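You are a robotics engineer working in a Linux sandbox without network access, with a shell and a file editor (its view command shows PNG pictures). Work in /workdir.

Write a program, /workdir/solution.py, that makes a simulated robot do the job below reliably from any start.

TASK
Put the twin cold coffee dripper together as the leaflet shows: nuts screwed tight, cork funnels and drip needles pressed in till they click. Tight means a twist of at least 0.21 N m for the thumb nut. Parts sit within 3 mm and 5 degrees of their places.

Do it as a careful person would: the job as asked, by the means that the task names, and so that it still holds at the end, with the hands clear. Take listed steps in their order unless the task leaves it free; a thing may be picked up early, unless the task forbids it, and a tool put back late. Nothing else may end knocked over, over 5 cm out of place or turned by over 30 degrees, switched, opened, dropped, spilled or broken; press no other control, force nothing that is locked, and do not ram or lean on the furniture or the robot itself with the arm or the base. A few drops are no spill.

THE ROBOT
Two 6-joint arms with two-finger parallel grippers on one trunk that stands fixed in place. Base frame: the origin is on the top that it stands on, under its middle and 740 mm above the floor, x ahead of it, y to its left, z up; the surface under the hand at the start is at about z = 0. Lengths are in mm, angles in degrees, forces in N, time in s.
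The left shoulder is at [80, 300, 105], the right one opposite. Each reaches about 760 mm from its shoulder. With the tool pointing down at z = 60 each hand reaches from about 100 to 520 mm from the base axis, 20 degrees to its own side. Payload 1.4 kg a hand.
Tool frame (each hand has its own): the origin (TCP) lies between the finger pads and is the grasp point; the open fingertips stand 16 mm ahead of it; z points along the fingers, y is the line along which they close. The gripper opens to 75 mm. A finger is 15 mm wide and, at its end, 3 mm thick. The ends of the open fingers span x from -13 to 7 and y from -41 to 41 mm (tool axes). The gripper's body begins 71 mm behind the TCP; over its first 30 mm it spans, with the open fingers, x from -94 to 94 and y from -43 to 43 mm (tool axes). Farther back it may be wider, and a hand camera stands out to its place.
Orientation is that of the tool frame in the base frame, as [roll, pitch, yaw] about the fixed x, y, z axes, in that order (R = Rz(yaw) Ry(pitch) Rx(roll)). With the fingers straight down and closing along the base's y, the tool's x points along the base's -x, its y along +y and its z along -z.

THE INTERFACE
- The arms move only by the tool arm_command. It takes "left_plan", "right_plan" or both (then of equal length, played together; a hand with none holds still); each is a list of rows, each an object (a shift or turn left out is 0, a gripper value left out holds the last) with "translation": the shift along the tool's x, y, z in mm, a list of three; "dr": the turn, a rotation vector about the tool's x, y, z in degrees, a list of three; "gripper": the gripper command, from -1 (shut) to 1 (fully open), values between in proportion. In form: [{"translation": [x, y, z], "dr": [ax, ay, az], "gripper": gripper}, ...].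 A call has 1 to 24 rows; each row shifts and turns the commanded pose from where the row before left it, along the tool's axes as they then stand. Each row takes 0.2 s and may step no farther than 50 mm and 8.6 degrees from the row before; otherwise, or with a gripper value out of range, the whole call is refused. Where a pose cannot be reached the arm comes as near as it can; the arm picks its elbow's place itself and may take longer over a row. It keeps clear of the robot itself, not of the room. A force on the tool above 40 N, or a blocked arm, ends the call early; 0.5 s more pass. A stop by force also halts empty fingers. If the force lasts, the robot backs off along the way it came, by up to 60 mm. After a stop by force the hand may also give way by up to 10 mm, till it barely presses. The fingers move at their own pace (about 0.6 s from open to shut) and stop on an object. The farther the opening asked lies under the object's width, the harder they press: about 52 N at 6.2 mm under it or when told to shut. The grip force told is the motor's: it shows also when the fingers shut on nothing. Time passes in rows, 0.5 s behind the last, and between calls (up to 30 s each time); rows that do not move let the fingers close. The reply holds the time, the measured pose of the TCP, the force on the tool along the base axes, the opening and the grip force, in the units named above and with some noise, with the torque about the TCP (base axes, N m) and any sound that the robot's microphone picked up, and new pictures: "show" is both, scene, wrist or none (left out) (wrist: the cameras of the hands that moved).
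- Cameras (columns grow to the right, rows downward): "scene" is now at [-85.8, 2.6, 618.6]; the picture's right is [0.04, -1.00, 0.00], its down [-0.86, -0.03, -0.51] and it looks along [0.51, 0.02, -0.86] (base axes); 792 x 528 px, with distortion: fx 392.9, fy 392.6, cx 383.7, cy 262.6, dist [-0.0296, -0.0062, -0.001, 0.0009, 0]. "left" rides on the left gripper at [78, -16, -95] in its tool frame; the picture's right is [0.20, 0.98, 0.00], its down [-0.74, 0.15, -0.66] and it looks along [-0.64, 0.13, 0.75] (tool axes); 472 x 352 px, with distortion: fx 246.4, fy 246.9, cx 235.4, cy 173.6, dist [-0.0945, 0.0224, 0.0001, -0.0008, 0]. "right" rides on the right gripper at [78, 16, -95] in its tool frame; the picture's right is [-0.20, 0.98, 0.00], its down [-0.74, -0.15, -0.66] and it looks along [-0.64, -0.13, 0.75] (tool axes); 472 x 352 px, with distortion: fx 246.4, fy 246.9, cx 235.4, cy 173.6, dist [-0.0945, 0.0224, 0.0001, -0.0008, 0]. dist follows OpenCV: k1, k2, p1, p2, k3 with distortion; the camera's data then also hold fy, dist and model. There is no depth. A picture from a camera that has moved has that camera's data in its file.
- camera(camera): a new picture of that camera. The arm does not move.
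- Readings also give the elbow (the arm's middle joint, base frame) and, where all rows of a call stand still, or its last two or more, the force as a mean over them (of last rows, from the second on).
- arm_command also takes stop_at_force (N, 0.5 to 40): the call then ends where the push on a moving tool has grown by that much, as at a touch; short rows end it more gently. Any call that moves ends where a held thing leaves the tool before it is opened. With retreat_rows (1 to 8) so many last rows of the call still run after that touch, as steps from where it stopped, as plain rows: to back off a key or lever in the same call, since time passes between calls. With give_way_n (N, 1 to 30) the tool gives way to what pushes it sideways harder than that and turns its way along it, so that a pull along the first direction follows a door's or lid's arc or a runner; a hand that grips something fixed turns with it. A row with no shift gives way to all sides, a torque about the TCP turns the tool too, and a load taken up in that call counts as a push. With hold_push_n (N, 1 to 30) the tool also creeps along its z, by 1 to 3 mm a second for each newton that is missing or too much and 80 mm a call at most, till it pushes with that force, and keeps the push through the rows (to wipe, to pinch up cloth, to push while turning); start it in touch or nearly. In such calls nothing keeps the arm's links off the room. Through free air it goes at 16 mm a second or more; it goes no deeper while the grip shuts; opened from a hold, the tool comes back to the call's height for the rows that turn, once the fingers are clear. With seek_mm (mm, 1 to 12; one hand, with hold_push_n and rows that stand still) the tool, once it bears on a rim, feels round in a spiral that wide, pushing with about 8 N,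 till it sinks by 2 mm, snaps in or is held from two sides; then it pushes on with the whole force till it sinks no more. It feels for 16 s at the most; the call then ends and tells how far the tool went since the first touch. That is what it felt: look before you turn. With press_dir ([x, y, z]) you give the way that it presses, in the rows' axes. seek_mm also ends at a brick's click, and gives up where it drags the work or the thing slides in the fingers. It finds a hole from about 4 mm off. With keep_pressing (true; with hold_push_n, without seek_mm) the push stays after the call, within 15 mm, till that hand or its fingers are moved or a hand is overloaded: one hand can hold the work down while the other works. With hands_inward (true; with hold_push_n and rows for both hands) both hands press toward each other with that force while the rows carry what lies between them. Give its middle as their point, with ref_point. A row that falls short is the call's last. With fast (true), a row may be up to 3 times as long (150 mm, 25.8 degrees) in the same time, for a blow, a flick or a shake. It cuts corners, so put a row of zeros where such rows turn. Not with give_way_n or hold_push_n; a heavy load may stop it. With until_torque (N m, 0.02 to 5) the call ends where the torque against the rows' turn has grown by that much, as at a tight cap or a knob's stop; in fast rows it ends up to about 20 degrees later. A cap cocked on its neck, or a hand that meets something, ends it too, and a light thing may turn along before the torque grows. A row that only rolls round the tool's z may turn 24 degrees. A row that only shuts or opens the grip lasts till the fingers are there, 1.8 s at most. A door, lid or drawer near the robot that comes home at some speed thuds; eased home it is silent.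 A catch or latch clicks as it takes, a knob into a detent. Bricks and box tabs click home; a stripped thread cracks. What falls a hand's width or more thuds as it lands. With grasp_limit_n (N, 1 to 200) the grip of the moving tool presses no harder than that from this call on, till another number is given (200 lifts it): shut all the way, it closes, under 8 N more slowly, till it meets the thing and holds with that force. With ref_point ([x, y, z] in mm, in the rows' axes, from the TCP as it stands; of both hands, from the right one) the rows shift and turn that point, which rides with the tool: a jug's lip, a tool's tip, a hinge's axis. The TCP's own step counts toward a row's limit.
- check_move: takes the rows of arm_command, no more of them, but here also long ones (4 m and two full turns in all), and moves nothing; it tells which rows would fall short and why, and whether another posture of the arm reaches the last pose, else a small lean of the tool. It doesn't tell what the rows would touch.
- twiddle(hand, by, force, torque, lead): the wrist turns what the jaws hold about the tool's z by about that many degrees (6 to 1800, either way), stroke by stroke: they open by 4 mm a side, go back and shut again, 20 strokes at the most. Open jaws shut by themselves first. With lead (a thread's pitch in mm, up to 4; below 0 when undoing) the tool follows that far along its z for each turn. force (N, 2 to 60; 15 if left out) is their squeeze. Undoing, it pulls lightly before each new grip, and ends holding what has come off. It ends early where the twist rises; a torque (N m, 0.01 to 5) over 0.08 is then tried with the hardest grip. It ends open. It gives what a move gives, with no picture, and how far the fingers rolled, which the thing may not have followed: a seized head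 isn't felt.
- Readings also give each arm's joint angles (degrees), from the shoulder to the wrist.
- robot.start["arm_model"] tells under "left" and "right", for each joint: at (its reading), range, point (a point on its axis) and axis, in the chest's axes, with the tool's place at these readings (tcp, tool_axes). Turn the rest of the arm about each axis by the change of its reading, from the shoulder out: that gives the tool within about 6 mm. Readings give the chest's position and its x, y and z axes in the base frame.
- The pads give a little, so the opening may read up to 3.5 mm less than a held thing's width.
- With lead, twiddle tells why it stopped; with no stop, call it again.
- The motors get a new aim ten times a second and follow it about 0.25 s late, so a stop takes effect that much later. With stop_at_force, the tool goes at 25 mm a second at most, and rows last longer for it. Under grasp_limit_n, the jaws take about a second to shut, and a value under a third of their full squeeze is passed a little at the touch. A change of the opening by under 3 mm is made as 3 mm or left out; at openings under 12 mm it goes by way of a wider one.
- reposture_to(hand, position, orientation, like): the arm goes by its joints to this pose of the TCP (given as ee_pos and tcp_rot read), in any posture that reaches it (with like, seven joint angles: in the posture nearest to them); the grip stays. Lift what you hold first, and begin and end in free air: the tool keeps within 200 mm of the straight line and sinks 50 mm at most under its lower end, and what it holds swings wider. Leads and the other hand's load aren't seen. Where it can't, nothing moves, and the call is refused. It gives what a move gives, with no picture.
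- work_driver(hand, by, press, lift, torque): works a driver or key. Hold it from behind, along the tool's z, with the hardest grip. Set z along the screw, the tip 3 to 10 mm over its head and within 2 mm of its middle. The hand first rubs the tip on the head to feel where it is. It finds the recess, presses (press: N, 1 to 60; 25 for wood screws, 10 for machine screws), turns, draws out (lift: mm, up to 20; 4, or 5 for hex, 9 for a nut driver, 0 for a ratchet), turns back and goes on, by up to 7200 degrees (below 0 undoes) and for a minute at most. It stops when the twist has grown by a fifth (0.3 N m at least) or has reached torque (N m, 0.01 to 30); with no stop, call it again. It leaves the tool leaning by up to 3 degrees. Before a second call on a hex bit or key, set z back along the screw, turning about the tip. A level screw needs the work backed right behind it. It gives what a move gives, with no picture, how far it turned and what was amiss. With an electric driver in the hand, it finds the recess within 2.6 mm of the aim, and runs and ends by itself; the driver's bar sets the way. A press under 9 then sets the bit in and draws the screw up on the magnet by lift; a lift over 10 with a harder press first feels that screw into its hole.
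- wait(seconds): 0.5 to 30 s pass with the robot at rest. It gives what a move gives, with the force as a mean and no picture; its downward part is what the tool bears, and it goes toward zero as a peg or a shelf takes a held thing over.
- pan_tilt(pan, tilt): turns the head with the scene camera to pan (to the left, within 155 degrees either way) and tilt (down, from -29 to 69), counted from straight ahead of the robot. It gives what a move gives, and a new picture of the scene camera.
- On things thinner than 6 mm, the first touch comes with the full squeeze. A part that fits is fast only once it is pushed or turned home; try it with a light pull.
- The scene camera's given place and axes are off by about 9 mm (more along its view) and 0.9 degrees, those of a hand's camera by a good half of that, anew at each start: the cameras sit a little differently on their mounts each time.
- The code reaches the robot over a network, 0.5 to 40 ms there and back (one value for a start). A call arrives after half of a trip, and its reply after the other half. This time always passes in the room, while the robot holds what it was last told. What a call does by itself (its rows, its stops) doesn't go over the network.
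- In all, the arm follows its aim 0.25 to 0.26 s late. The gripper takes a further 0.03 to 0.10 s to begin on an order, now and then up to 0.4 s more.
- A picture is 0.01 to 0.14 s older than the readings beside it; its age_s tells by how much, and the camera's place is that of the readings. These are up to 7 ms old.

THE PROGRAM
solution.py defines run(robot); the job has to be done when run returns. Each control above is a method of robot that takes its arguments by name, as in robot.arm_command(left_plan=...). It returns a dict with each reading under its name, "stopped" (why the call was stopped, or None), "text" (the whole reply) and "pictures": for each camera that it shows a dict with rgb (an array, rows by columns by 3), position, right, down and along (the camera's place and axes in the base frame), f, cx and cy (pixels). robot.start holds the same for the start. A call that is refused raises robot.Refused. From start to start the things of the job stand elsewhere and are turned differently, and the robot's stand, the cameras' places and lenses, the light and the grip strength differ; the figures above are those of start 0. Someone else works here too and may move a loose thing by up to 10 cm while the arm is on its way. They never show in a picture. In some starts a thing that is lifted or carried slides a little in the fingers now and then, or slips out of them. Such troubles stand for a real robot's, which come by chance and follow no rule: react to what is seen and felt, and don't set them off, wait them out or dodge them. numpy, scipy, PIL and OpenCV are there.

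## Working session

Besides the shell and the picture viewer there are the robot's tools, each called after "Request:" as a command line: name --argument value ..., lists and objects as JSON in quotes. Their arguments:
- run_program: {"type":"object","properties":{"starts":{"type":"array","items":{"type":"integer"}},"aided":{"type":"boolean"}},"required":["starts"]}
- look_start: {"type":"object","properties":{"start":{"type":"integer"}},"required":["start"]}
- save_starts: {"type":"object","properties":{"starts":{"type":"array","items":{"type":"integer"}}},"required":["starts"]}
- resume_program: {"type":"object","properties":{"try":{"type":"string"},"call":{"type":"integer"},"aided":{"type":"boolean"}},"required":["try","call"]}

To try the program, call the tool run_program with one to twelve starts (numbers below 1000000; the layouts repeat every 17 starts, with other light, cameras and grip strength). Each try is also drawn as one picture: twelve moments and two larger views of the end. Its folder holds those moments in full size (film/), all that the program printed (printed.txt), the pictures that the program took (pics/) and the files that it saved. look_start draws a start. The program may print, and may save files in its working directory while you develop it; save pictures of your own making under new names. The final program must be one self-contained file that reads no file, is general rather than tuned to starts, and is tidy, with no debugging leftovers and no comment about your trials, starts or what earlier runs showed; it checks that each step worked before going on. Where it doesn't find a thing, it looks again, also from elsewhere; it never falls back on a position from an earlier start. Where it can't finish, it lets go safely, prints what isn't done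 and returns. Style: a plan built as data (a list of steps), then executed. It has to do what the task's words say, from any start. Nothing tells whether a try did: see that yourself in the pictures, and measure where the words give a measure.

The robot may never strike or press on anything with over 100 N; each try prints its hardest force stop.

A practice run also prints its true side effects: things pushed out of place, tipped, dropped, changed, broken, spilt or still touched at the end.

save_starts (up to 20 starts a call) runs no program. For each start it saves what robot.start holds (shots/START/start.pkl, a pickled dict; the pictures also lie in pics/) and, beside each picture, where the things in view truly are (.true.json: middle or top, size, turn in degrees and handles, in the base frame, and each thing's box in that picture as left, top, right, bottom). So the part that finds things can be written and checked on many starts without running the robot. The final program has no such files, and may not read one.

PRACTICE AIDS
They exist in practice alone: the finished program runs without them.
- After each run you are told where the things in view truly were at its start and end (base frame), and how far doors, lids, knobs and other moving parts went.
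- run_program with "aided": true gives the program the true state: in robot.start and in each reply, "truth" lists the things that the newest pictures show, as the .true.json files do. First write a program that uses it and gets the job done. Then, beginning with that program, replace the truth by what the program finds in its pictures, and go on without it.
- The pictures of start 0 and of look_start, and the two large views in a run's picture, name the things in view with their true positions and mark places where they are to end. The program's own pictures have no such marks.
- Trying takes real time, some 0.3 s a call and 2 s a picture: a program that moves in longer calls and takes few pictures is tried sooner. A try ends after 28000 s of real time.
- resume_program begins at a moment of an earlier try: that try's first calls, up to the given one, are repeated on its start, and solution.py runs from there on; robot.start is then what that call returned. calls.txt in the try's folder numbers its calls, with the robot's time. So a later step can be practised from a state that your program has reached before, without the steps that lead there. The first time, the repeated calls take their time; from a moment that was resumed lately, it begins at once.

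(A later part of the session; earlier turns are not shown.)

```bash
cd /workdir; cat src/d*
```

```text
# ---------------------------------------------------------------------------
# The arms
# ---------------------------------------------------------------------------
class Trouble(Exception):
    """A step did not go as planned."""


class DeadEnd(Trouble):
    """A step cannot be done, and trying it again would not help."""


FULL_OPENING = 75.0
JOINT_LEVER = np.radians([450, 450, 400, 260, 200, 100])  # mm that the hand moves for a degree
JOINT_FLEX = np.array([0, 0.06, 0.04, 0.7, 0.7, 0])  # degrees per N m that the motors do not see
TRAVEL_POSTURE = np.array([0.0, -30.0, 90.0, 78.0, 0.0, 0.0])

# The left hand's camera and fingers in its tool frame; the right hand is their mirror image.
CAMERA_MOUNT = shift(77.85, -16.15, -95.2)
CAMERA_MOUNT[:3, :3] = Rotation.from_matrix([[0.2028, -0.7388, -0.6426], [0.9792, 0.1535, 0.1326], [0, -0.6561, 0.7546]]).as_matrix()
FINGER_HULL = np.array([[5.5, 0, 16.5], [5.5, 3, 16.5], [5.7, 7.7, -12], [6, 25, -52], [6, 25, -74], [-60, 25, -64],
                        [-60, 3, -46], [-8.5, 3, 12.5], [-8.5, 0, 12.5], [-60, 0, -46], [-60, 0, -64], [6, 0, -64]])
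FINGER_OUTLINES = {
    -1: [[(5.4, -2.8, 16.15), (5.7, -7.65, -11.8), (5.85, -25.2, -54.2), (6.1, -25, -62.1), (-59.7, -24.8, -62.4)],
         [(5.4, -2.8, 16.15), (3.8, -0.3, 17.5), (-9.3, 0.3, 10.6), (-60, -3.1, -46.2)]],
    1: [[(4.5, 0.3, 15.85), (5.2, 3, 16.2), (5.5, 7.7, -11.5), (4.9, 23.8, -48.5), (3.5, 25.4, -73.85)],
        [(4.5, 0.3, 15.85), (-6.7, -0.4, 13.7), (-52.1, 2, -37.55)],
        [(6.7, -34.7, -64.4), (7.15, -22.8, -64.4)], [(-2.2, -35.5, -64.3), (-20, -35.3, -63.9)]],
}
LINK_BALLS = {
    1: [(0, 0, z, 46) for z in (0, 40, 80, 125, 170, 215, 264)],
    2: [(-40, 0, 40, 44)] + [(-60, 0, z, 36) for z in (85, 125, 165, 205)],
    3: [(0, 0, 0, 42), (0, 0, 40, 42)],
    4: [(-45, 0, 0, 34), (-72, 0, 0, 34)],
    5: [(0, 0, 0, 42), (0, 0, 40, 40)],
}
HAND_BALLS = [(x, y, -82, 21) for x in (-76, -44, -12) for y in (-26, 0, 26)]


def polyline(corners, spacing):
    return np.vstack([segment(a, b, spacing) for a, b in zip(corners, corners[1:])])


@dataclass(eq=False)
class Fingers:
    """The outline of a hand's own fingers, as a thing that edges can be fitted to."""
    lines: np.ndarray
    pose: np.ndarray
    foot = np.zeros(3)

    def edges(self, eye, spacing):
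        return apply(self.pose, self.lines[:, :3]), self.lines[:, 3:] @ self.pose[:3, :3].T


class Arm:
    """One arm: where its hand truly is, given what the motors read, and how to move it."""

    # Joint offsets, shift and tilt of the arm's foot, joint flex beyond the usual, shift of the hand.
    ERROR_SPREAD = np.array([0.5, 0.5, 0.5, 4, 4, 4, 8, 8, 5, 0.4, 0.4, 0.4, 0.04, 0.04, 0.3, 0.3, 3, 3, 3])

    def __init__(self, robot, name):
        self.robot, self.name, self.side = robot, name, SIDES[name]
        self.mount = np.diag([1.0, self.side, 1.0, 1.0]) @ CAMERA_MOUNT @ np.diag([self.side, 1.0, 1.0, 1.0])
        self.errors = np.zeros(len(self.ERROR_SPREAD))
        self.load = None
        self.hold = None  # how the load is held
        self.grip = None  # pose of the load in the tool frame
        self.bias = np.zeros(6)  # by how much the aim has to lead for the joints to arrive
        self.clicked = False
        self.shunned = []  # postures at which something went wrong
        self.read(robot.start)
        self.aim = self.joints

    # -- where the hand is --------------------------------------------------

    def read(self, reply):
        tool = shift(*reply[f"{self.name}_ee_pos"])
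        tool[:3, :3] = Rotation.from_euler("xyz", reply[f"{self.name}_tcp_rot"], degrees=True).as_matrix()
        self.joints = inverse_kinematics(tool, self.side, slack=np.inf)
        self.opening = reply[f"{self.name}_grip_width"]
        self.twist = reply[f"{self.name}_moment"][Z]
        self.reply = reply
        self.clicked |= "snap" in str(reply.get("heard"))
        if self.load:
            self.load.pose = self.tool() @ self.grip
        return reply

    def footing(self):
        return nudge(self.errors[6:12], np.array([LINKS[0][0, 3], self.side * ARM_SPACING, 0]))

    def camera(self, joints):
        return self.tool(joints) @ self.mount

    def misreading(self, joints):
        """By how much the joints truly stand beyond their readings."""
        return self.errors[:6] + (JOINT_FLEX + np.r_[0, self.errors[12:16], 0]) * weight_torques(joints)

    def links(self, joints):
        footing = self.footing()
        links = [footing @ pose for pose in link_poses(joints + self.misreading(joints), self.side)]
        return links[:6] + [links[6] @ shift(*self.errors[16:])]

    def tool(self, joints=None):
        return self.links(self.joints if joints is None else joints)[-1]

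    def joints_for(self, tool):
        joints = inverse_kinematics(inv(self.footing()) @ tool @ shift(*-self.errors[16:]), self.side)
        return joints - self.misreading(joints - self.misreading(joints))

    def margin(self, joints):
        """Degrees left to the nearest joint limit, also for the elbow as it truly stands: stretched, it spoils the readings."""
        elbow = inverse_kinematics(self.tool(joints), self.side)[..., 2]
        return np.minimum(joint_margin(joints), np.nan_to_num(elbow, nan=-99.0) - JOINT_RANGE[2, 0])

    def leaning_out(self, tools, angles, pivot):
        """Tool poses turned about a point of the tool, so that the fingers point further away from the arm's foot."""
        wrist = (tools @ inv(WRIST_TO_TCP))[..., :3, 3]
        outward = turn(Z, np.degrees(np.arctan2(wrist[..., 1] - self.side * ARM_SPACING, wrist[..., 0] - LINKS[0][0, 3])))
        about = tools @ shift(*pivot)
        about[..., :3, :3] = (outward @ turn(Y, -angles) @ inv(outward) @ about)[..., :3, :3]
        return about @ inv(shift(*pivot))

    def eased(self, tools, most, pivot):
        """Tool poses leaning out by as much as keeps the wrist off its stop."""
        excess = np.nan_to_num(self.joints_for(tools)[..., 3]) - (JOINT_RANGE[3, 1] - 3)
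        return self.leaning_out(tools, np.clip(excess, 0, most), pivot)

    def jacobian(self, joints, point):
        """For a degree of each joint, the shift (mm) of a point of the tool and the tool's turn (degrees)."""
        *links, tool = self.links(joints)
        axes = np.stack([link[..., :3, axis] for link, axis in zip(links, JOINT_AXES)], -2)
        levers = np.stack([(tool @ shift(*point) - link)[..., :3, 3] for link in links], -2)
        return np.concatenate([np.radians(np.cross(axes, levers)), axes], -1)

    def give(self, joints, point):
        """By how much the joints' aim has to lead for a point of the tool to press down with one newton."""
        return -np.degrees(self.jacobian(joints, point)[..., 2]) * (1 / JOINT_STIFFNESS + JOINT_FLEX / 1000)

    def softness(self, joints, point):
        """By how many mm the TCP's aim leads for each newton with which a point of the tool presses down."""
        return norm((self.give(joints, point)[..., None] * self.jacobian(joints, np.zeros(3))[..., :3]).sum(-2), axis=-1)

    def finger_points(self, corners, sign, opening):
        return (np.asarray(corners, float) + [0, sign * opening / 2, 0]) * [1, self.side, 1]

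    def body_balls(self):
        """Balls (x, y, z, radius) that cover the whole arm as it stands."""
        links, hand = self.links(self.joints), self.hand_balls(self.opening)
        parts = [(links[link], np.array(balls, float)) for link, balls in LINK_BALLS.items()] + [(links[6], hand[hand[:, 3] > 0])]
        parts.append((links[6], np.array([(x, y, z, 30) for x, z in ((-5, -8), (-20, -45)) for y in (-35, 35)], float)))
        parts.append((links[0], np.array([(0, 0, 25, 44), (8, 0, 65, 48)], float)))
        return np.vstack([np.c_[apply(pose, balls[:, :3]), balls[:, 3]] for pose, balls in parts])

    def hand_balls(self, opening):
        """Balls (x, y, z, radius) in the tool frame that cover the gripper and its camera."""
        outline = np.vstack([FINGER_HULL, polyline([*FINGER_HULL, FINGER_HULL[0]], 7)[:, :3]])
        fingers = np.vstack([self.finger_points(outline * [1, sign, 1], sign, opening) for sign in (1, -1)])
        stalk = np.linspace(self.mount[:3, 3], [0, 0, -110], 5)
        return np.vstack([np.c_[fingers, np.zeros(len(fingers))], HAND_BALLS, np.c_[stalk, [16, 9, 9, 9, 9]]])

    # -- pictures -------------------------------------------------------------

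    def view(self, reply=None):
        """The hand camera's picture, from the given reply or newly taken, with the fingers masked."""
        reply = reply or self.robot.camera(camera=self.name)
        view = View(reply["pictures"][self.name], self)
        view.pose = self.mount
        for sign in (1, -1):
            view.mask_hull(self.finger_points(FINGER_HULL * [1, sign, 1], sign, self.opening), 2)
        view.mask_hull(np.array([(x, y, z) for x in (-70, 7) for y in (-60, 60) for z in (-70, -74)], float), 3)
        view.screen = (shift(x=-8) @ self.mount)[X]
        view.reading, view.pose = self.joints, self.camera(self.joints)
        return view

    def find_camera_mount(self, reply):
        """Fit the camera's place on the hand to the outline of the open fingers; tells whether that worked."""
        lines = np.vstack([polyline(self.finger_points(corners, sign, self.opening), 2.0)
                           for sign, outlines in FINGER_OUTLINES.items() for corners in outlines])
        view, fingers = View(reply["pictures"][self.name]), Fingers(lines, np.eye(4))
        view.pose = self.mount
        align([view], [fingers], [], self.mount, [5, 5, 5, 0.4, 0.4, 0.4], (4, 3, 2, 2, 1.5, 1.5), search=True)
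        found = view.agreement(fingers, [])[0] > 0.75
        if found:
            self.mount = inv(fingers.pose) @ self.mount
        return found

    # -- moving ---------------------------------------------------------------

    def follow(self, waypoints, opening=None, rest=1, pace=1.0, **options):
        """Send the joints' aim through the waypoints. Returns the last reply."""
        aims = [self.aim]
        for waypoint in within_range(waypoints):
            start, count = aims[-1], 1
            while not fits_rows(link_poses(np.linspace(start, waypoint, count + 1), self.side)[-1], pace):
                count += 1 + count // 8
            aims += list(np.linspace(start, waypoint, count + 1)[1:])
        return self.send(aims[1:] + [aims[-1]] * rest, {} if opening is None else {0: opening}, **options)

    def send(self, aims, openings, show="none", **options):
        """Send one row for each aim of the joints; openings maps the number of a row to the opening asked from there on."""
        aims = within_range(aims)
        poses = link_poses(np.array([self.aim, *aims]), self.side)[-1]
        steps = inv(poses[:-1]) @ poses[1:]
        rows = [{"translation": step[:3, 3].tolist(), "dr": spin.tolist()} for step, spin in zip(steps, rotation_vector(steps))]
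        for number, opening in openings.items():
            rows[number]["gripper"] = float(np.clip(2 * opening / FULL_OPENING - 1, -1, 1))
        for first in range(0, len(rows), 24):
            last = min(first + 24, len(rows))
            reply = self.command(rows[first:last], show=show if last == len(rows) else "none", **options)
            self.aim = aims[last - 1]
        return reply

    def command(self, rows, **options):
        try:
            reply = self.read(self.robot.arm_command(**{f"{self.name}_plan": rows}, **options))
        except self.robot.Refused as refusal:
            raise Trouble(f"the {self.name} arm refused to move: {refusal}") from refusal
        if "out of reach" in reply["text"]:
            self.shunned.append(self.joints)
            raise Trouble(f"the {self.name} arm fell short")
        if reply["stopped"]:
            raise Trouble(f"the {self.name} arm was {reply['stopped']}")
        return reply

    def resync(self, joints=None):
        """Give the arm an absolute aim, which rows alone cannot."""
        joints = self.joints if joints is None else joints
        pose = link_poses(joints, self.side)[-1]
        angles = Rotation.from_matrix(pose[:3, :3]).as_euler("xyz", degrees=True)
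        try:
            self.read(self.robot.reposture_to(hand=self.name, position=pose[:3, 3].tolist(), orientation=angles.tolist(),
                                              like=self.reply[f"{self.name}_joint angles"]))
            self.aim = joints
        except self.robot.Refused:
            self.aim = self.joints

    def glide(self, tools, rest=0, **options):
        """Move through nearby tool poses, one row each."""
        joints = self.joints_for(np.array(tools))
        if joint_margin(joints).min() < -3:
            raise Trouble(f"the {self.name} arm does not reach there")
        return self.follow(joints + self.bias, rest=rest, **options)

    def learn_bias(self, tool, gain):
        self.bias = np.clip(self.bias + gain * (self.joints_for(tool) - self.joints), -3, 3)

    def settle(self, tool, tolerance=1.5):
        """Creep up on a tool pose in free air."""
        for most in (22, 9, 9):  # at first the joints' friction alone may hold the hand up
            error = self.tool()[:3, 3] - tool[:3, 3]
            DEV("settle", error, self.reply[f"{self.name}_contact_force"])
            if norm(error / [1, 1, 1.5]) < tolerance:
                return
            if error[2] > most:
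                self.shunned.append(self.joints)
                raise Trouble(f"the {self.name} hand has come down on something")
            self.learn_bias(tool, 0.8)
            self.glide([tool])


class Head:
    """The scene camera on its mast."""

    ERROR_SPREAD = np.array([6, 6, 8, 0.5, 0.5, 0.5])  # shift and tilt of the camera on its mount

    def __init__(self, robot, arms):
        self.robot, self.arms = robot, arms
        self.errors = np.zeros(6)

    def camera(self, told):
        return told @ nudge(self.errors)

    def view(self, reply):
        view = View(reply["pictures"]["scene"], self)
        view.pose = self.camera(view.reading)
        for arm in self.arms:
            view.mask_balls(arm.body_balls() + [0, 0, 0, 8])
        return view

    def look(self, pan, tilt=55.0):
        return self.view(self.robot.pan_tilt(pan=float(np.clip(pan, -80, 80)), tilt=tilt))


def within_range(joints):
    if np.isnan(joints).any():
        raise Trouble("the arm is too short for that")
    return np.clip(joints, JOINT_RANGE[:, 0] + 0.3, JOINT_RANGE[:, 1] - 0.3)


def fits_rows(poses, pace):
    steps = inv(poses[:-1]) @ poses[1:]
    return norm(steps[:, :3, 3], axis=1).max() <= 45 * pace and norm(rotation_vector(steps), axis=1).max() <= 8 * pace


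# ---------------------------------------------------------------------------
# Keeping clear of things
# ---------------------------------------------------------------------------
ROBOT_BODY = [Thing("mast", standing(-40, 0), Shape([Round(52, 0, 700)]))] + [
    Thing("arm foot", standing(60, side * ARM_SPACING), Shape([Round(50, 0, 130), Block(36, 100, 0, 6)])) for side in (1, -1)]
KEEP_OUT = [Thing("mast", standing(-20, 0), Shape([Round(60, 0, 700)]))] + [  # the body as the robot guards it
    Thing("arm foot", standing(66, side * ARM_SPACING), Shape([Round(56, 0, 110), Block(40, 115, 0, 55)])) for side in (1, -1)]
PARKED = {side: np.array([135.0 * side, 20.0, 55.0, 75.0, 0.0, 0.0]) for side in (1, -1)}
PARKED_ARMS = {side: Thing("upper arm", link_poses(PARKED[side], side)[1], Shape([Round(48, 0, 290)])) for side in (1, -1)}
SELF_GAP = 12.0  # the robot refuses to come nearer than this to its own upper arm
CLOSE_BONUS = 8.0
THINGS, BODY, CLUTTER, HAND_HEIGHT, LOAD_HEIGHT = range(5)  # the gaps that a Clearance tells
TRAVEL_ROOM = np.array([28.0, 22.0, 28.0, 112.0, 112.0])  # high enough to pass over any loose part


def gaps(points, radii, obstacles):
    """For each of a stack of point sets, the smallest gap to the obstacles, up to 60 mm."""
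    gap = np.full(len(points), 60.0)
    for thing in obstacles:
        near = thing.near(points, 60 + radii)
        if near.any():
            distance = np.full(near.shape, np.inf)
            distance[near] = thing.distance(points[near])
            gap = np.minimum(gap, (distance - radii).min(1))
    return gap


class Clearance:
    """Tells how far an arm in given postures, with what it carries, stays from everything else.

    The hand is meant to come close to the things in `close`, so its gaps to those count for more.
    The cargo, given as points in the tool frame, is not checked against its mates.
    """

    def __init__(self, arm, obstacles, clutter, opening, cargo=None, close=(), mates=()):
        self.arm, self.clutter, self.close, self.mates = arm, [clutter], list(close), mates
        self.obstacles = [thing for thing in obstacles if thing not in close and thing is not arm.load] + clutter.furniture
        self.hand, self.cargo = arm.hand_balls(opening), cargo

    def __call__(self, joints):
        flat = np.reshape(joints, (-1, 6))
        usable = joint_margin(flat) > -1
        found = np.full((len(flat), len(TRAVEL_ROOM)), -999.0)
        if usable.any():
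            found[usable] = self.smallest_gaps(self.arm.links(flat[usable]))
        for posture in self.arm.shunned:
            found[:, BODY] = np.fmin(found[:, BODY], travel(flat, posture) / 2 - 15)
        return found.reshape(np.shape(joints)[:-1] + found.shape[1:])

    def smallest_gaps(self, links):
        def carried(*parts):
            points = [balls[:, :3] @ links[link][:, :3, :3].transpose(0, 2, 1) + links[link][:, None, :3, 3] for link, balls in parts]
            return np.concatenate(points, 1), np.concatenate([balls[:, 3] for link, balls in parts])

        def lowest(points, radii):
            return (points[..., 2] - radii).min(1)

        limbs = [(link, np.array(balls, float)) for link, balls in LINK_BALLS.items()]
        held = [] if self.cargo is None else [(6, np.c_[self.cargo, np.zeros(len(self.cargo))])]
        arm, hand, front = carried((1, limbs[0][1][2:]), *limbs[1:]), carried((6, self.hand)), carried((6, self.hand), *held)
        things = [gaps(*hand, self.obstacles), gaps(*hand, self.close) + CLOSE_BONUS, gaps(*arm, self.obstacles + self.close)]
        if held:
            things.append(gaps(*carried(*held), [thing for thing in self.obstacles + self.close if thing not in self.mates]))
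        along, offset = links[1][:, None, :3, 2], front[0] - links[1][:, None, :3, 3]
        beside = offset - along * np.clip((offset * along).sum(-1, keepdims=True), 0, LINKS[2][2, 3])
        body = KEEP_OUT + [PARKED_ARMS[-self.arm.side]]
        own = [(norm(beside, axis=-1) - front[1]).min(1) - LINK_BALLS[1][0][3] - SELF_GAP,
               gaps(*front, body), gaps(*carried(*limbs[1:]), body), gaps(*arm, KEEP_OUT[:1])]
        return np.c_[np.min(things, 0), np.min(own, 0), np.minimum(gaps(*front, self.clutter), gaps(*arm, self.clutter)),
                     np.minimum(lowest(*hand), lowest(*carried(*limbs[1:]))), lowest(*front)]


def travel(a, b):
    return norm((np.asarray(a) - b) * JOINT_LEVER, axis=-1)


def find_route(start, goal, clearance, room=TRAVEL_ROOM):
    """Waypoints from one posture to another that keep room around the arm, less near both ends."""
    start_gaps, goal_gaps = clearance(np.array([start, goal])) - 1.5

    def roomy(path):
        near_ends = np.minimum(start_gaps + 0.12 * travel(path, start)[:, None], goal_gaps + 0.12 * travel(path, goal)[:, None])
        return (clearance(path) >= np.minimum(room, near_ends)).all()

    def free(a, b):
        path = np.linspace(a, b, int(travel(a, b) / 14) + 3)
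        return all(roomy(path[k::3]) for k in range(3))

    if free(start, goal):
        return [goal]
    random = np.random.default_rng(0)
    raised = [np.r_[end[0], TRAVEL_POSTURE[1:]] for end in (start, goal)]
    vias = [end + share * (high - end) for share in (0.25, 0.5, 1.0) for end, high in zip((start, goal), raised)]
    vias[4:4] = [(start + goal) / 2 + share * ((raised[0] + raised[1]) - (start + goal)) / 2 for share in (0.3, 0.6)]
    trees = [[[start]], [[goal]]]
    for attempt in range(250):
        if attempt < len(vias):
            via = vias[attempt]
        else:
            ends = random.permutation([start, goal, *raised])
            via = ends[0] + random.uniform(0, 0.7) * (ends[1] - ends[0]) + random.normal(0, [12, 10, 10, 12, 10, 15])
        if not roomy(via[None]):
            continue
        branches = []
        for tree in trees:
            nearest = sorted(tree, key=lambda branch: travel(branch[-1], via) + 40 * len(branch))[:3]
            branch = next((branch for branch in nearest if free(branch[-1], via)), None)
            if branch:
                tree.append(branch + [via])
                branches.append(branch)
        if len(branches) == 2:
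            return (branches[0] + [via] + branches[1][::-1])[1:]
    if room[THINGS] > 15:
        return find_route(start, goal, clearance, room - 9)
    raise Trouble("there is no free way for the arm")
```

```bash
cd /workdir; cat src/j*
```

```text
# ---------------------------------------------------------------------------
# Handling the parts
# ---------------------------------------------------------------------------
HOVER = 10.0  # height over a rim from which the hand looks before it goes in
PRESSING_FORCES = (19, 19, 19, 19, 22, 22, 22, 26, 26, 26, 30, 30)  # N, one after the other
PRELOAD = 12.0  # N with which a press begins
PRELOAD_LEAD = 66.0  # by which the aim may lead for that; the robot stops an arm that trails by much more
AT_EASE = (-1.2, 0.0, -6.0)  # the aim at which the hand neither lifts nor drags a part that it has pressed in
THREAD_TURNS, THREAD_PITCH = 6.0, 1.0
TIGHT_TWIST = 0.30  # N m; safely over what is asked, and under that at which the fingers slip
LEAST_TWIST = 0.25  # as the mean of many readings, where the fingers do slip


def spiral(count):
    """Offsets along and across the camera's view that cover ever more ground around the middle."""
    return [np.sqrt(k) * np.array([1.4 * np.cos(2.4 * k), 0.8 * np.sin(2.4 * k), 0]) for k in range(count)]


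def looks_seated(thing, off):
    """Whether a part that seems to be off its place by a shift and a turn may still be in it; it cannot be too low."""
    return norm(off[:2]) < 5 and off[2] < 3.5 and norm(off[3:5]) < (3.5 if thing.shape.height > 50 else 6)


class Job(Workplace):
    """The steps of the plan."""

    def __init__(self, robot):
        super().__init__(robot)
        self.way_out = []  # postures that lead back up from where the hand has gone down
        self.turned = {}  # degrees by which each nut has been screwed down
        self.slides = []  # a part for each time that it has seemed to slide
        self.fastened = set()  # the parts that have clicked or are tight

    # -- places ---------------------------------------------------------------

    def seat_pose(self, step):
        return self.world.seat(*step.key)

    def beside(self, step):
        return [thing for (kind, place), thing in self.world.fitted.items() if kind in SEATS[step.kind].beside and place * step.place >= 0]

    def seat_berth(self, step):
        seat, world = SEATS[step.kind], self.world
        assembly = [world.base, *world.fitted.values()]
        obstacles = [thing for thing in world.things if thing.kind != step.kind or thing in assembly]
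        return Berth(step.kind, HOLDS[step.kind], raised(self.seat_pose(step), seat.stop), seat.rims[0] + HOVER - seat.stop,
                     obstacles, world.clutter, self.beside(step), assembly)

    def sources(self, kind):
        """Berths of the parts that are still to be fitted; of one alone, if that is astray."""
        world, berths = self.world, []
        loose = [thing for thing in world.of_kind(kind) if thing not in world.fitted.values()]
        for thing in [thing for thing in loose if world.astray(thing)][:1] or loose:
            hold, surface = hold_for(kind, thing.pose), apply(thing.pose, thing.shape.surface)
            touching = [other for other in world.things if other is not thing and other.distance(surface).min() < 3]
            lift = max(hold.lift, (SEATS[kind].rims[0] + HOVER) * world.on_base(thing))
            berths.append(Berth(kind, hold, thing.pose, lift, world.things, world.clutter, [thing] + touching))
        return berths

    def free_spots(self, kind, hold, lying=False):
        """Berths where a part can be left on the bare table, the roomiest first; the shelf goes back on its rest."""
        world = self.world
        obstacles = [thing for thing in world.things if thing is not self.arm.load]
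        if lying:
            stances = [resting(kind, tilt, yaw) for tilt in FALLEN_TILTS.get(kind, ())[:1] for yaw in range(0, 360, 45)]
        else:
            stances = [turn(Z, yaw_of(world.base.pose) + yaw) for yaw in {"leg": (0, 90), "needle": (), "shelf": ()}.get(kind, (0,))]
            for rest in world.of_kind("shelf rest") if kind == "shelf" else ():
                yield Berth(kind, hold, raised(rest.pose, rest.shape.height), hold.lift, obstacles, world.clutter, [rest], [rest])
        places = np.array([(x, y, 0) for x in range(140, 500, 20) for y in range(-600, 601, 20)], float)
        room = np.min([thing.distance(places + 10 * UP) for thing in obstacles + ROBOT_BODY + [world.clutter]], 0)
        room[~world.near_base(places, 380)] = 0
        while room.max() > 50:
            place = places[room.argmax()]
            room[norm(places - place, axis=1) < 50] = 0
            for stance in stances:
                yield Berth(kind, hold, shift(*place) @ stance, hold.lift, obstacles, world.clutter, mates=[])

    # -- going down to a berth and back up --------------------------------------

    def descend(self, way):
        """From the top of a way up to where it becomes straight, and a picture from there."""
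        self.way_out = within_range(way)
        return self.arm.view(self.arm.follow(way[:-SLANT_STEPS - 2:-1], rest=2, show="wrist"))

    def mark_way_out(self, berth, grasp):
        """Leave by the way up from a berth rather than by the way the hand came, if the arm reaches all along it."""
        way = berth.way_up(self.arm, grasp)
        if not np.isnan(way).any():
            self.way_out = way

    def leave(self):
        """Back up to the height for travelling, and a picture from there."""
        arm, way = self.arm, self.way_out
        self.way_out = []
        nearest = norm(arm.tool(way)[:, :3, 3] - arm.tool()[:3, 3], axis=1).argmin()
        return arm.view(arm.follow(way[min(nearest + 1, len(way) - 1):] + arm.bias, rest=2, show="wrist"))

    def steer(self, poses, **options):
        """Move the load through nearby poses."""
        return self.arm.glide(self.holding(np.array(poses)), **options)

    def holding(self, poses):
        arm = self.arm
        return arm.eased(poses @ inv(arm.grip), arm.hold.cant, arm.grip[:3, 3])

    def height_over(self, goal):
        return self.arm.load.foot[2] - goal[2, 3]

    # -- taking -----------------------------------------------------------------

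    def fetch(self, step):
        """Take up a part in such a way that it can be brought to its place."""
        for attempt in range(10):
            if not self.world.searched or not self.sources(step.kind):
                self.search()
            sources, seat = self.sources(step.kind), self.seat_berth(step)
            if not sources:
                raise DeadEnd(f"no {step.kind} is to be found")
            carry = self.next_carry(sources, seat)
            if self.take(carry, look_around=attempt < 3):
                if carry.target is seat:
                    return
                self.set_down(carry.target)
        raise Trouble(f"the {step.kind} is not where it seemed to be")

    def next_carry(self, sources, seat):
        """The way to bring a part to its seat or, if it lies awkwardly, to a handier spot first."""
        kind, hold, thing = seat.kind, sources[0].hold, sources[0].close[0]
        direct = Carry(NO_MERIT) if self.world.astray(thing) and kind != "needle" else best_carry(sources, seat, self.arms)
        if direct.merit > GOOD_MERIT:
            return direct
        options = [replace(direct, merit=direct.merit + 15)] if direct.arm else []
        for lying in [False] * (tilt_of(thing.pose) < 150) + [True] * (not thing.upright):
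            for spot in self.free_spots(kind, hold, lying):
                carry = best_carry(sources, spot, self.arms, staging=True)
                if carry.arm:
                    erecting, stop = lying and kind != "needle", spot.as_source()
                    goal = replace(spot, hold=stop.hold, pose=standing(*spot.pose[:2, 3])) if erecting else seat
                    onward = best_carry([stop], goal, self.arms, staging=erecting)
                    if onward.arm:
                        options.append(replace(carry, merit=min(carry.merit, onward.merit - 10) - 25 * lying))
                if any(option.merit > GOOD_MERIT + 15 - 2 * len(options) - 25 * lying for option in options):
                    return max(options, key=lambda option: option.merit)
        if not options:
            raise Trouble(f"neither hand can get at the {kind}")
        return max(options, key=lambda option: option.merit)

    def take(self, carry, look_around):
        """Take up a part; tells whether things were as expected, and it did."""
        self.use(carry.arm)
        arm, world, source = self.arm, self.world, carry.source
        thing, hold = source.close[0], source.hold
        DEV("take", thing.kind, thing.foot, arm.name, carry.merit, 180 - tilt_of(carry.grasp), heading_of(thing.pose @ carry.grasp), "to", carry.target.pose[:3, 3], tilt_of(carry.target.pose))
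        views = [self.go_and_look(source.way_up(arm, carry.grasp)[-1], hold.opening)]
        near = [other for other in world.things if other.kind in LOOSE_KINDS and other not in world.fitted.values()
                and other is not thing and look_around and norm(other.foot - thing.foot) < 200 and views[0].steepness(other.foot) > 0.5]
        as_known = world.review(views[0], [thing] + near)
        DEV("view", "approach", views[0], [thing] + near, world.things)
        if as_known:
            views.append(self.descend(replace(source, pose=thing.pose).way_up(arm, carry.grasp)))
            as_known = world.review(views[1], [thing])
            if not as_known:
                DEV("view", "look", views[1], [thing], world.things)
                views.append(self.leave())
        if not as_known:
            world.find_missing(views[-1])
            if thing not in world.things:
                arm.shunned.append(views[0].reading)
            return False
        if thing.kind in world.lost_kinds and correct_way_up(views, thing, world.things):
            self.leave()
            return False
        pose = pinpoint(views, thing, world.things)
        DEV("view", "look", views[1], [Thing(thing.kind, pose)], [other for other in world.things if other is not thing])
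        DEV("truth", arm, Thing(thing.kind, pose))
        self.mark_way_out(replace(source, pose=pose), carry.grasp)
        tool = pose @ carry.grasp
        heights = np.linspace(source.lift, 1, int(source.lift / 10) + 2)[1:]
        arm.glide(arm.eased(np.array([raised(tool, height) for height in heights]), hold.cant, hold.pads))
        arm.settle(tool)
        self.close_on(source)
        slip = difference(inv(arm.tool()) @ pose, inv(carry.grasp), hold.pads)
        arm.load, arm.hold, arm.grip = thing, hold, nudge(slip * [1, 0, 1, 0, 1, 0], hold.pads) @ inv(carry.grasp)
        DEV("gripped", arm.opening, slip)
        if thing.kind == "shelf" and not world.of_kind("shelf rest"):
            world.things.append(Thing("shelf rest", pose @ shift(z=-FIXTURES["shelf"][0])))
        self.check_load(self.leave(), carry.target)
        return True

    def check_load(self, view, target):
        """Make sure that the part is still between the fingers, and that it has not slid on its way to a seat."""
        arm, thing = self.arm, self.arm.load
        if abs(arm.opening - arm.hold.width) > 5:
            raise Trouble(f"the {thing.kind} has left the fingers")
        others = [other for other in self.world.things if other is not thing]
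        slid, proof = find_slide(view, thing, arm.tool() @ shift(*arm.hold.pads), opaque(others))
        DEV("truth", arm, thing)
        DEV("view", "inhand", view, [slid if proof > arm.hold.proof else thing], others)
        if proof > arm.hold.proof * (1 + 0.6 * self.slides.count(thing)):  # a misleading glint would show again each time
            DEV("SLID", slid.foot - thing.foot, proof)
            self.slides.append(thing)
            thing.pose, arm.grip = slid.pose, inv(arm.tool()) @ slid.pose
            if self.world.base in target.mates and thing.kind != "needle":
                raise Trouble(f"the {thing.kind} has slid in the fingers")

    # -- putting ----------------------------------------------------------------

    def bring(self, berth):
        """Carry the load to just above a berth. Returns its turn there, and a picture."""
        arm = self.arm
        merit, grasp = berth.best(arm, inv(arm.grip))
        DEV("bring", merit, heading_of(berth.pose @ grasp))
        if merit < NO_MERIT:
            raise Trouble(f"the {berth.kind} cannot be brought there as it is held")
        spin = grasp @ arm.grip
        self.check_load(self.go_and_look(berth.way_up(arm, grasp)[-1]), berth)
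        view = self.descend(berth.way_up(arm, spin @ inv(arm.grip)))
        self.check_load(view, berth)
        return spin, view

    def set_down(self, spot):
        goal = spot.pose @ self.bring(spot)[0]
        self.poise(raised(goal, 12), 2.0)
        self.touch_down(goal, -5, 3.5)

    def put_straight_down(self):
        load, self.way_out = self.arm.load, self.arm.joints[None]
        height = apply(load.pose, load.shape.surface)[:, 2].min()
        self.touch_down(raised(load.pose, -height), height - 6, 14)

    def touch_down(self, goal, start, lag):
        """Lower the load from a height over a pose till it lags by so much, and leave it there."""
        for height in np.arange(start, -36, -6):
            if not self.lower(goal, height, height + lag, 0):
                break
        self.let_go(shift(*(self.arm.load.foot - goal[:3, 3])[:2]) @ goal)
        self.leave()

    def put_aside(self, stances=(False, True)):
        """Set the load down on the best of the free spots, if there is any; lying only if it has to be."""
        arm = self.arm
        for lying in stances:
            spots = list(self.free_spots(arm.load.kind, arm.hold, lying))
            merits = [spot.best(arm, inv(arm.grip))[0] - 0.02 * norm(spot.pose[:3, 3] - arm.load.foot) for spot in spots]
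            if max(merits, default=NO_MERIT) > NO_MERIT:
                return self.set_down(spots[np.argmax(merits)])

    def let_go(self, pose):
        thing, self.arm.load = self.arm.load, None
        thing.pose = pose
        self.release(self.arm.hold.opening)
        if thing.kind in DISCS and not thing.upright:
            self.world.lose(thing)

    def release(self, opening):
        """Take the strain off the arm, then open the fingers."""
        self.arm.follow([self.arm.joints], rest=0)
        self.arm.follow([self.arm.aim], opening=opening, rest=3)

    def poise(self, pose, tolerance=0.9):
        """Bring the load to rest at a pose, always coming from above so that the joints' friction acts alike."""
        arm = self.arm
        for _ in range(5):
            self.steer([raised(pose, height) for height in (5.5, 5.5, 2.5, 0)])
            error = arm.load.foot - pose[:3, 3]
            good = norm(error[:2]) < tolerance and abs(error[2]) < 3.5
            DEV("poise", error)
            if norm(error) > 20:
                arm.shunned.append(arm.joints)
                raise Trouble(f"the {arm.load.kind} has met something")
            arm.learn_bias(self.holding(pose), 0.3 if good else 0.7)
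            if good:
                return

    def lower(self, goal, end, enough, shove):
        """Lower the load to a height over a pose, with a push if it sticks; tells whether it came down far enough."""
        arm, start = self.arm, self.height_over(goal)
        if start > end + 2:
            self.steer([raised(goal, height) for height in np.linspace(start, end, int((start - end) / 4) + 2)[1:]])
        if shove and self.height_over(goal) > enough:
            DEV("shove", shove, self.height_over(goal))
            joints = arm.joints_for(self.holding(raised(goal, end + 2)))
            arm.follow([joints + arm.bias + shove * arm.give(joints, arm.grip[:3, 3])], rest=0)
        DEV("lower", difference(arm.load.pose, goal, arm.load.foot), end, enough)
        return self.height_over(goal) < enough

    def pass_rim(self, goal, rim, end, shove, allowance):
        """Try to bring the load past a rim and on down to a height; tells whether it went in, allowing for an error in its height."""
        self.poise(raised(goal, rim + 5))
        if rim - end > 6:
            if not self.lower(goal, rim - 6, rim - 3.5 + allowance, shove):
                return False
            goal = shift(*(self.arm.load.foot - goal[:3, 3]) * [0.5, 0.5, 0]) @ goal
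        return self.lower(goal, end - 2, end + min(3, 0.4 * rim) + allowance, shove)

    def rise(self, goal, height):
        """Bring the load back up to a height over a pose, and take a picture from there."""
        heights = np.linspace(self.height_over(goal), height, int(abs(height - self.height_over(goal)) / 8) + 2)
        return self.arm.view(self.steer([raised(goal, height) for height in heights], rest=1, show="wrist"))

    def fit(self, step):
        """Put a part in its place."""
        seat = SEATS[step.kind]
        if step.key in self.world.fitted:
            return
        if not self.arm.load:
            self.fetch(step)
        arm, thing, berth = self.arm, self.arm.load, self.seat_berth(step)
        spin, view = self.bring(berth)
        arm.clicked = False
        for rim, end in zip(seat.rims, [rim + HOVER for rim in seat.rims[1:]] + [seat.stop]):
            for number, offset in enumerate(spiral(seat.pecks)):
                goal = self.seat_for_arm(step, view) @ spin
                DEV("goal", offset, difference(goal, self.seat_pose(step) @ spin, goal[:3, 3]))
                goal = shift(*apply(turn(Z, heading_of(arm.tool())), offset + [seat.lead, 0, 0])) @ goal
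                if self.pass_rim(goal, rim, end, seat.shove, min(0.6 * number, 1.5) * (rim < 8)):
                    break
                view = self.rise(goal, rim + HOVER)
                self.check_load(view, berth)
            else:
                raise Trouble(f"the {step.kind} does not go in")
            if end > seat.stop:
                view = arm.view()
        self.world.fitted[step.key] = thing
        self.turned[thing] = 0.0
        if arm.clicked:
            self.fastened.add(thing)
        self.let_go(raised(self.seat_pose(step), seat.rest * (not arm.clicked)) @ spin)
        if not self.seems_seated(self.leave(), step):
            self.inspect(step)

    def seat_for_arm(self, step, view):
        """A seat in terms of the arm. The shelf hides its own, so it is taken to be off as much as the place where the shelf lay."""
        if step.kind == "shelf":
            rest = self.world.of_kind("shelf rest")[0]
            error = inv(self.world.surveyed["shelf"]) @ raised(rest.pose, rest.shape.height)
            if norm(error[:3, 3]) < 8 and abs(yaw_of(error)) < 1:
                return self.seat_pose(step) @ error
        return Sighting(self.world, view, step).seat()

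    def seems_seated(self, view, step):
        """Whether one picture leaves no doubt that a part sits in its place."""
        world = self.world
        thing = world.fitted.pop(step.key)
        sighting = Sighting(world, view, step)
        world.fitted[step.key] = thing
        expected = sighting.seat() @ inv(self.seat_pose(step)) @ thing.pose
        view, others = view.suited_to(thing.kind), [seen for other, seen in sighting.copies.items() if other is not thing]
        seated, astray = thing.close_up(expected), thing.close_up(expected)
        align([view], [seated], others, expected, [1.5, 1.5, 1.5, 0.7, 0.7, 0], search=True)
        off = align([view], [astray], others, expected, [3, 3, 4, 4, 4, 0], search=True)
        match, rival = view.bears_out(seated, others), view.bears_out(astray, others)
        DEV("VERIFY", str(step), off, match, rival)
        DEV("view", "verify", view, [astray], others)
        DEV("truth", self.arm, thing)
        return match > 0.5 * sure(thing.kind) and (rival < 1.15 * match + 0.03 or looks_seated(thing, off))

    def inspect(self, step):
        """Make sure from two sides that a part sits in its place; if it does not, it counts as a loose part again."""
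        world, thing = self.world, self.world.fitted[step.key]
        seen, credit = self.examine(thing)
        DEV("INSPECT", difference(seen.pose, thing.pose, thing.middle))
        if credit > 0.6 * BORNE_OUT and looks_seated(thing, difference(seen.pose, thing.pose, thing.middle)):
            return
        del world.fitted[step.key]
        self.fastened.discard(thing)
        if credit < BORNE_OUT:
            world.lose(thing)
            raise Trouble(f"the {thing.kind} is not in its place")
        thing.pose = seen.pose
        raise Trouble(f"the {thing.kind} sits askew")

    # -- fastening --------------------------------------------------------------

    def fastening_berth(self, step):
        world, thing, seat = self.world, self.world.fitted[step.key], SEATS[step.kind]
        return Berth(step.kind, HOLDS[seat.handle or step.kind], standing(*thing.foot, yaw_of(world.base.pose)), 18,
                     world.things, world.clutter, [thing] + self.beside(step), force=seat.force)

    def approach(self, step, berth, arm, grasp):
        """Bring the hand down to a part that is in its place; returns its berth as the camera sees it."""
        self.use(arm)
        way = berth.way_up(arm, grasp)
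        self.go(way[-1], berth.hold.opening)
        seen = Sighting(self.world, self.descend(way), step).seat()
        berth = replace(berth, pose=seen @ inv(self.seat_pose(step)) @ berth.pose)
        self.mark_way_out(berth, grasp)
        arm.glide([raised(berth.pose, height) @ grasp for height in (10, 5, 1)])
        arm.settle(berth.pose @ grasp)
        return berth

    def close_on(self, berth):
        arm = self.arm
        arm.follow([arm.aim], opening=0, rest=4)
        if abs(arm.opening - berth.hold.width) > 4:
            arm.shunned.append(arm.joints)
            raise Trouble(f"the fingers did not close on the {berth.kind}")

    def press(self, step):
        """Press a part in till it clicks."""
        self.fit(step)
        thing = self.world.fitted[step.key]
        if thing in self.fastened:
            return
        berth = self.fastening_berth(step)
        hold, carry = berth.hold, best_carry([berth], berth, self.arms)
        if carry.arm is None:
            raise Trouble(f"neither hand can press the {step.kind}")
        carry.arm.clicked = False
        self.approach(step, berth, carry.arm, carry.grasp)
        DEV("stack", self, step, "open")
        if hold.width < hold.opening:
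            self.close_on(berth)
        arm, start = self.arm, self.arm.joints
        DEV("stack", self, step, "shut")
        with suppress(Trouble):  # under this strain the arm may count as blocked; the click alone tells
            self.bear_down(hold.pads)
        if arm.clicked:
            self.fastened.add(thing)
            thing.pose = self.seat_pose(step)
        DEV("stack", self, step, "click")
        arm.resync(arm.joints_for(shift(*apply(turn(Z, heading_of(arm.tool())), AT_EASE)) @ arm.tool(start)))
        DEV("stack", self, step, "relax")
        self.release(hold.opening)
        DEV("stack", self, step, "free")
        self.leave()
        if thing not in self.fastened:
            arm.shunned.append(start)
            raise Trouble(f"the {step.kind} did not click")

    def bear_down(self, point):
        """Press straight down with a point of the tool, ever harder, till something clicks."""
        arm, start = self.arm, self.arm.joints
        give, preload = arm.give(start, point), min(PRELOAD, PRELOAD_LEAD / arm.softness(start, point))
        DEV("softness", arm.name, arm.softness(start, point), 180 - tilt_of(arm.tool()), heading_of(arm.tool()))
        arm.follow([start + share * preload * give for share in (0.5, 0.5, 1)], rest=0)
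        way, spin = (give @ arm.jacobian(start, point)).reshape(2, 3) @ link_poses(arm.aim, arm.side)[-1][:3, :3]
        for force in PRESSING_FORCES:
            if not arm.clicked:
                arm.command([{"dr": spin.tolist()}] * 2, hold_push_n=force, press_dir=(way / norm(way)).tolist())
                DEV("press", force, apply(arm.tool(), point) - apply(arm.tool(start), point))

    def best_stroke(self, berth):
        """The arm and the grasp for the longest clockwise stroke about a nut, and its length."""
        turns, options = np.arange(350, -1, -10.0), []
        for rank, arm in enumerate(self.arms):
            for lean in HOLDS["nut"].leans:
                grasps = turn(Z, turns) @ HOLDS["nut"].grasp(lean)
                merits = berth.merits(arm, grasps)
                for steps in range(4, 15):
                    worst = np.min([np.roll(merits, -k) for k in range(steps + 1)], 0)
                    options.append((4 * steps + worst.max() - 6 * rank - 0.3 * abs(lean - 22), arm, grasps[worst.argmax()], 10.0 * steps))
        merit, arm, grasp, stroke = max(options, key=lambda option: option[0])
        if merit < NO_MERIT:
            raise Trouble("neither hand can turn the nut")
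        DEV("stroke", arm.name, merit, 180 - tilt_of(grasp), heading_of(grasp), stroke)
        return arm, grasp, stroke

    def tighten(self, step):
        """Screw a nut down stroke by stroke, till the wrist feels that it is tight."""
        self.fit(step)
        nut, hold, berth = self.world.fitted[step.key], HOLDS["nut"], self.fastening_berth(step)
        if nut in self.fastened:
            return
        arm, grasp, stroke = self.best_stroke(berth)
        berth = self.approach(step, berth, arm, grasp)
        seat = raised(berth.pose, -self.nut_height(nut))

        def swing(start, end, pace, opening, pause, rest):
            """Set the fingers, wait so many rows for them, and turn the hand about the nut."""
            angles = np.linspace(start, end, int(np.ceil(abs(end - start) / pace)) + 1)[1:]
            aims = arm.joints_for(raised(seat, self.nut_height(nut) - 0.5) @ turn(Z, -angles) @ grasp) + arm.bias
            arm.send([arm.aim] * pause + [*aims] + [aims[-1]] * rest, {0: opening}, fast=True)

        idle, twists, angle = [0.055], [0.0], 0.0  # idle: the twists that the joints' friction alone shows
        limit = max(self.turned[nut], 360 * THREAD_TURNS) + 400
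        while nut not in self.fastened and self.turned[nut] < limit:
            if angle > stroke - 5:
                swing(angle, 0, 23, hold.opening - 6, 2, 1)
                angle = 0.0
            free = 360 * THREAD_TURNS - 120 - self.turned[nut]
            by = min(stroke - angle, free if free > 24 else 24 if twists[-1] < 0.07 else 9 if twists[-1] < 0.18 else 5)
            swing(angle, angle + by, 17, 0, 0 if angle else 3, 2)
            angle, self.turned[nut] = angle + by, self.turned[nut] + by
            nut.pose = raised(self.seat_pose(step), self.nut_height(nut))
            if abs(arm.opening - hold.width) > 4:
                raise Trouble("the fingers lost the nut")
            if free > 24:
                idle.append(arm.twist)
            twists.append(arm.twist - np.median(idle))
            DEV("twist", self.turned[nut], twists[-1], arm.aim - arm.joints, arm.reply[f"{arm.name}_moment"], arm.opening)
            if twists[-1] > TIGHT_TWIST or np.mean(twists[-8:]) > LEAST_TWIST:
                self.fastened.add(nut)
        self.mark_way_out(replace(berth, pose=seat), turn(Z, -angle) @ grasp)
        arm.follow([arm.aim], opening=hold.opening, rest=3)
        self.leave()
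        if nut not in self.fastened:
            raise Trouble("the nut does not get tight")

    def nut_height(self, nut):
        return THREAD_PITCH * max(0.0, THREAD_TURNS - self.turned[nut] / 360)

    # -- when things go wrong -----------------------------------------------------

    def recover(self):
        """Relax the arm and bring it up into free air, with whatever it still holds."""
        arm = self.arm
        arm.resync()
        if arm.load and abs(arm.opening - arm.hold.width) > 5:
            self.world.lose(arm.load)
            arm.load = None
        if not arm.load:
            arm.follow([arm.aim], opening=min(FULL_OPENING, max(arm.opening + 16, 34)), rest=3)
        if len(self.way_out):
            self.leave()

    def start_afresh(self, step):
        """After trouble, set down what is held so as to take it anew, or see whether the step's part is still in its place."""
        self.recover()
        if self.arm.load:
            self.put_aside(stances=(False,) if self.seat_berth(step).best(self.arm, inv(self.arm.grip))[0] > NO_MERIT else (False, True))
        elif step.key in self.world.fitted:
            with suppress(Trouble):
                self.inspect(step)

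    def attempt(self, step, tries=8):
        for number in range(1, tries + 1):
            try:
                if number > 1:
                    self.start_afresh(step)
                DEV("step", self, step)
                return getattr(self, step.action)(step)
            except Exception as trouble:
                DEV("TROUBLE", str(step), trouble, *[] if isinstance(trouble, Trouble) else ["CRASH", traceback.format_exc()])
                if number == tries or isinstance(trouble, DeadEnd):
                    raise

    def withdraw(self):
        """Put down what is still in the hand, at worst right where it is, and get the hands clear."""
        for put_down in [self.put_aside] * 2 + [self.put_straight_down] * 3:
            with suppress(Exception):
                self.recover()
                if self.arm.load:
                    put_down()
                if not self.arm.load:
                    return self.park()
```

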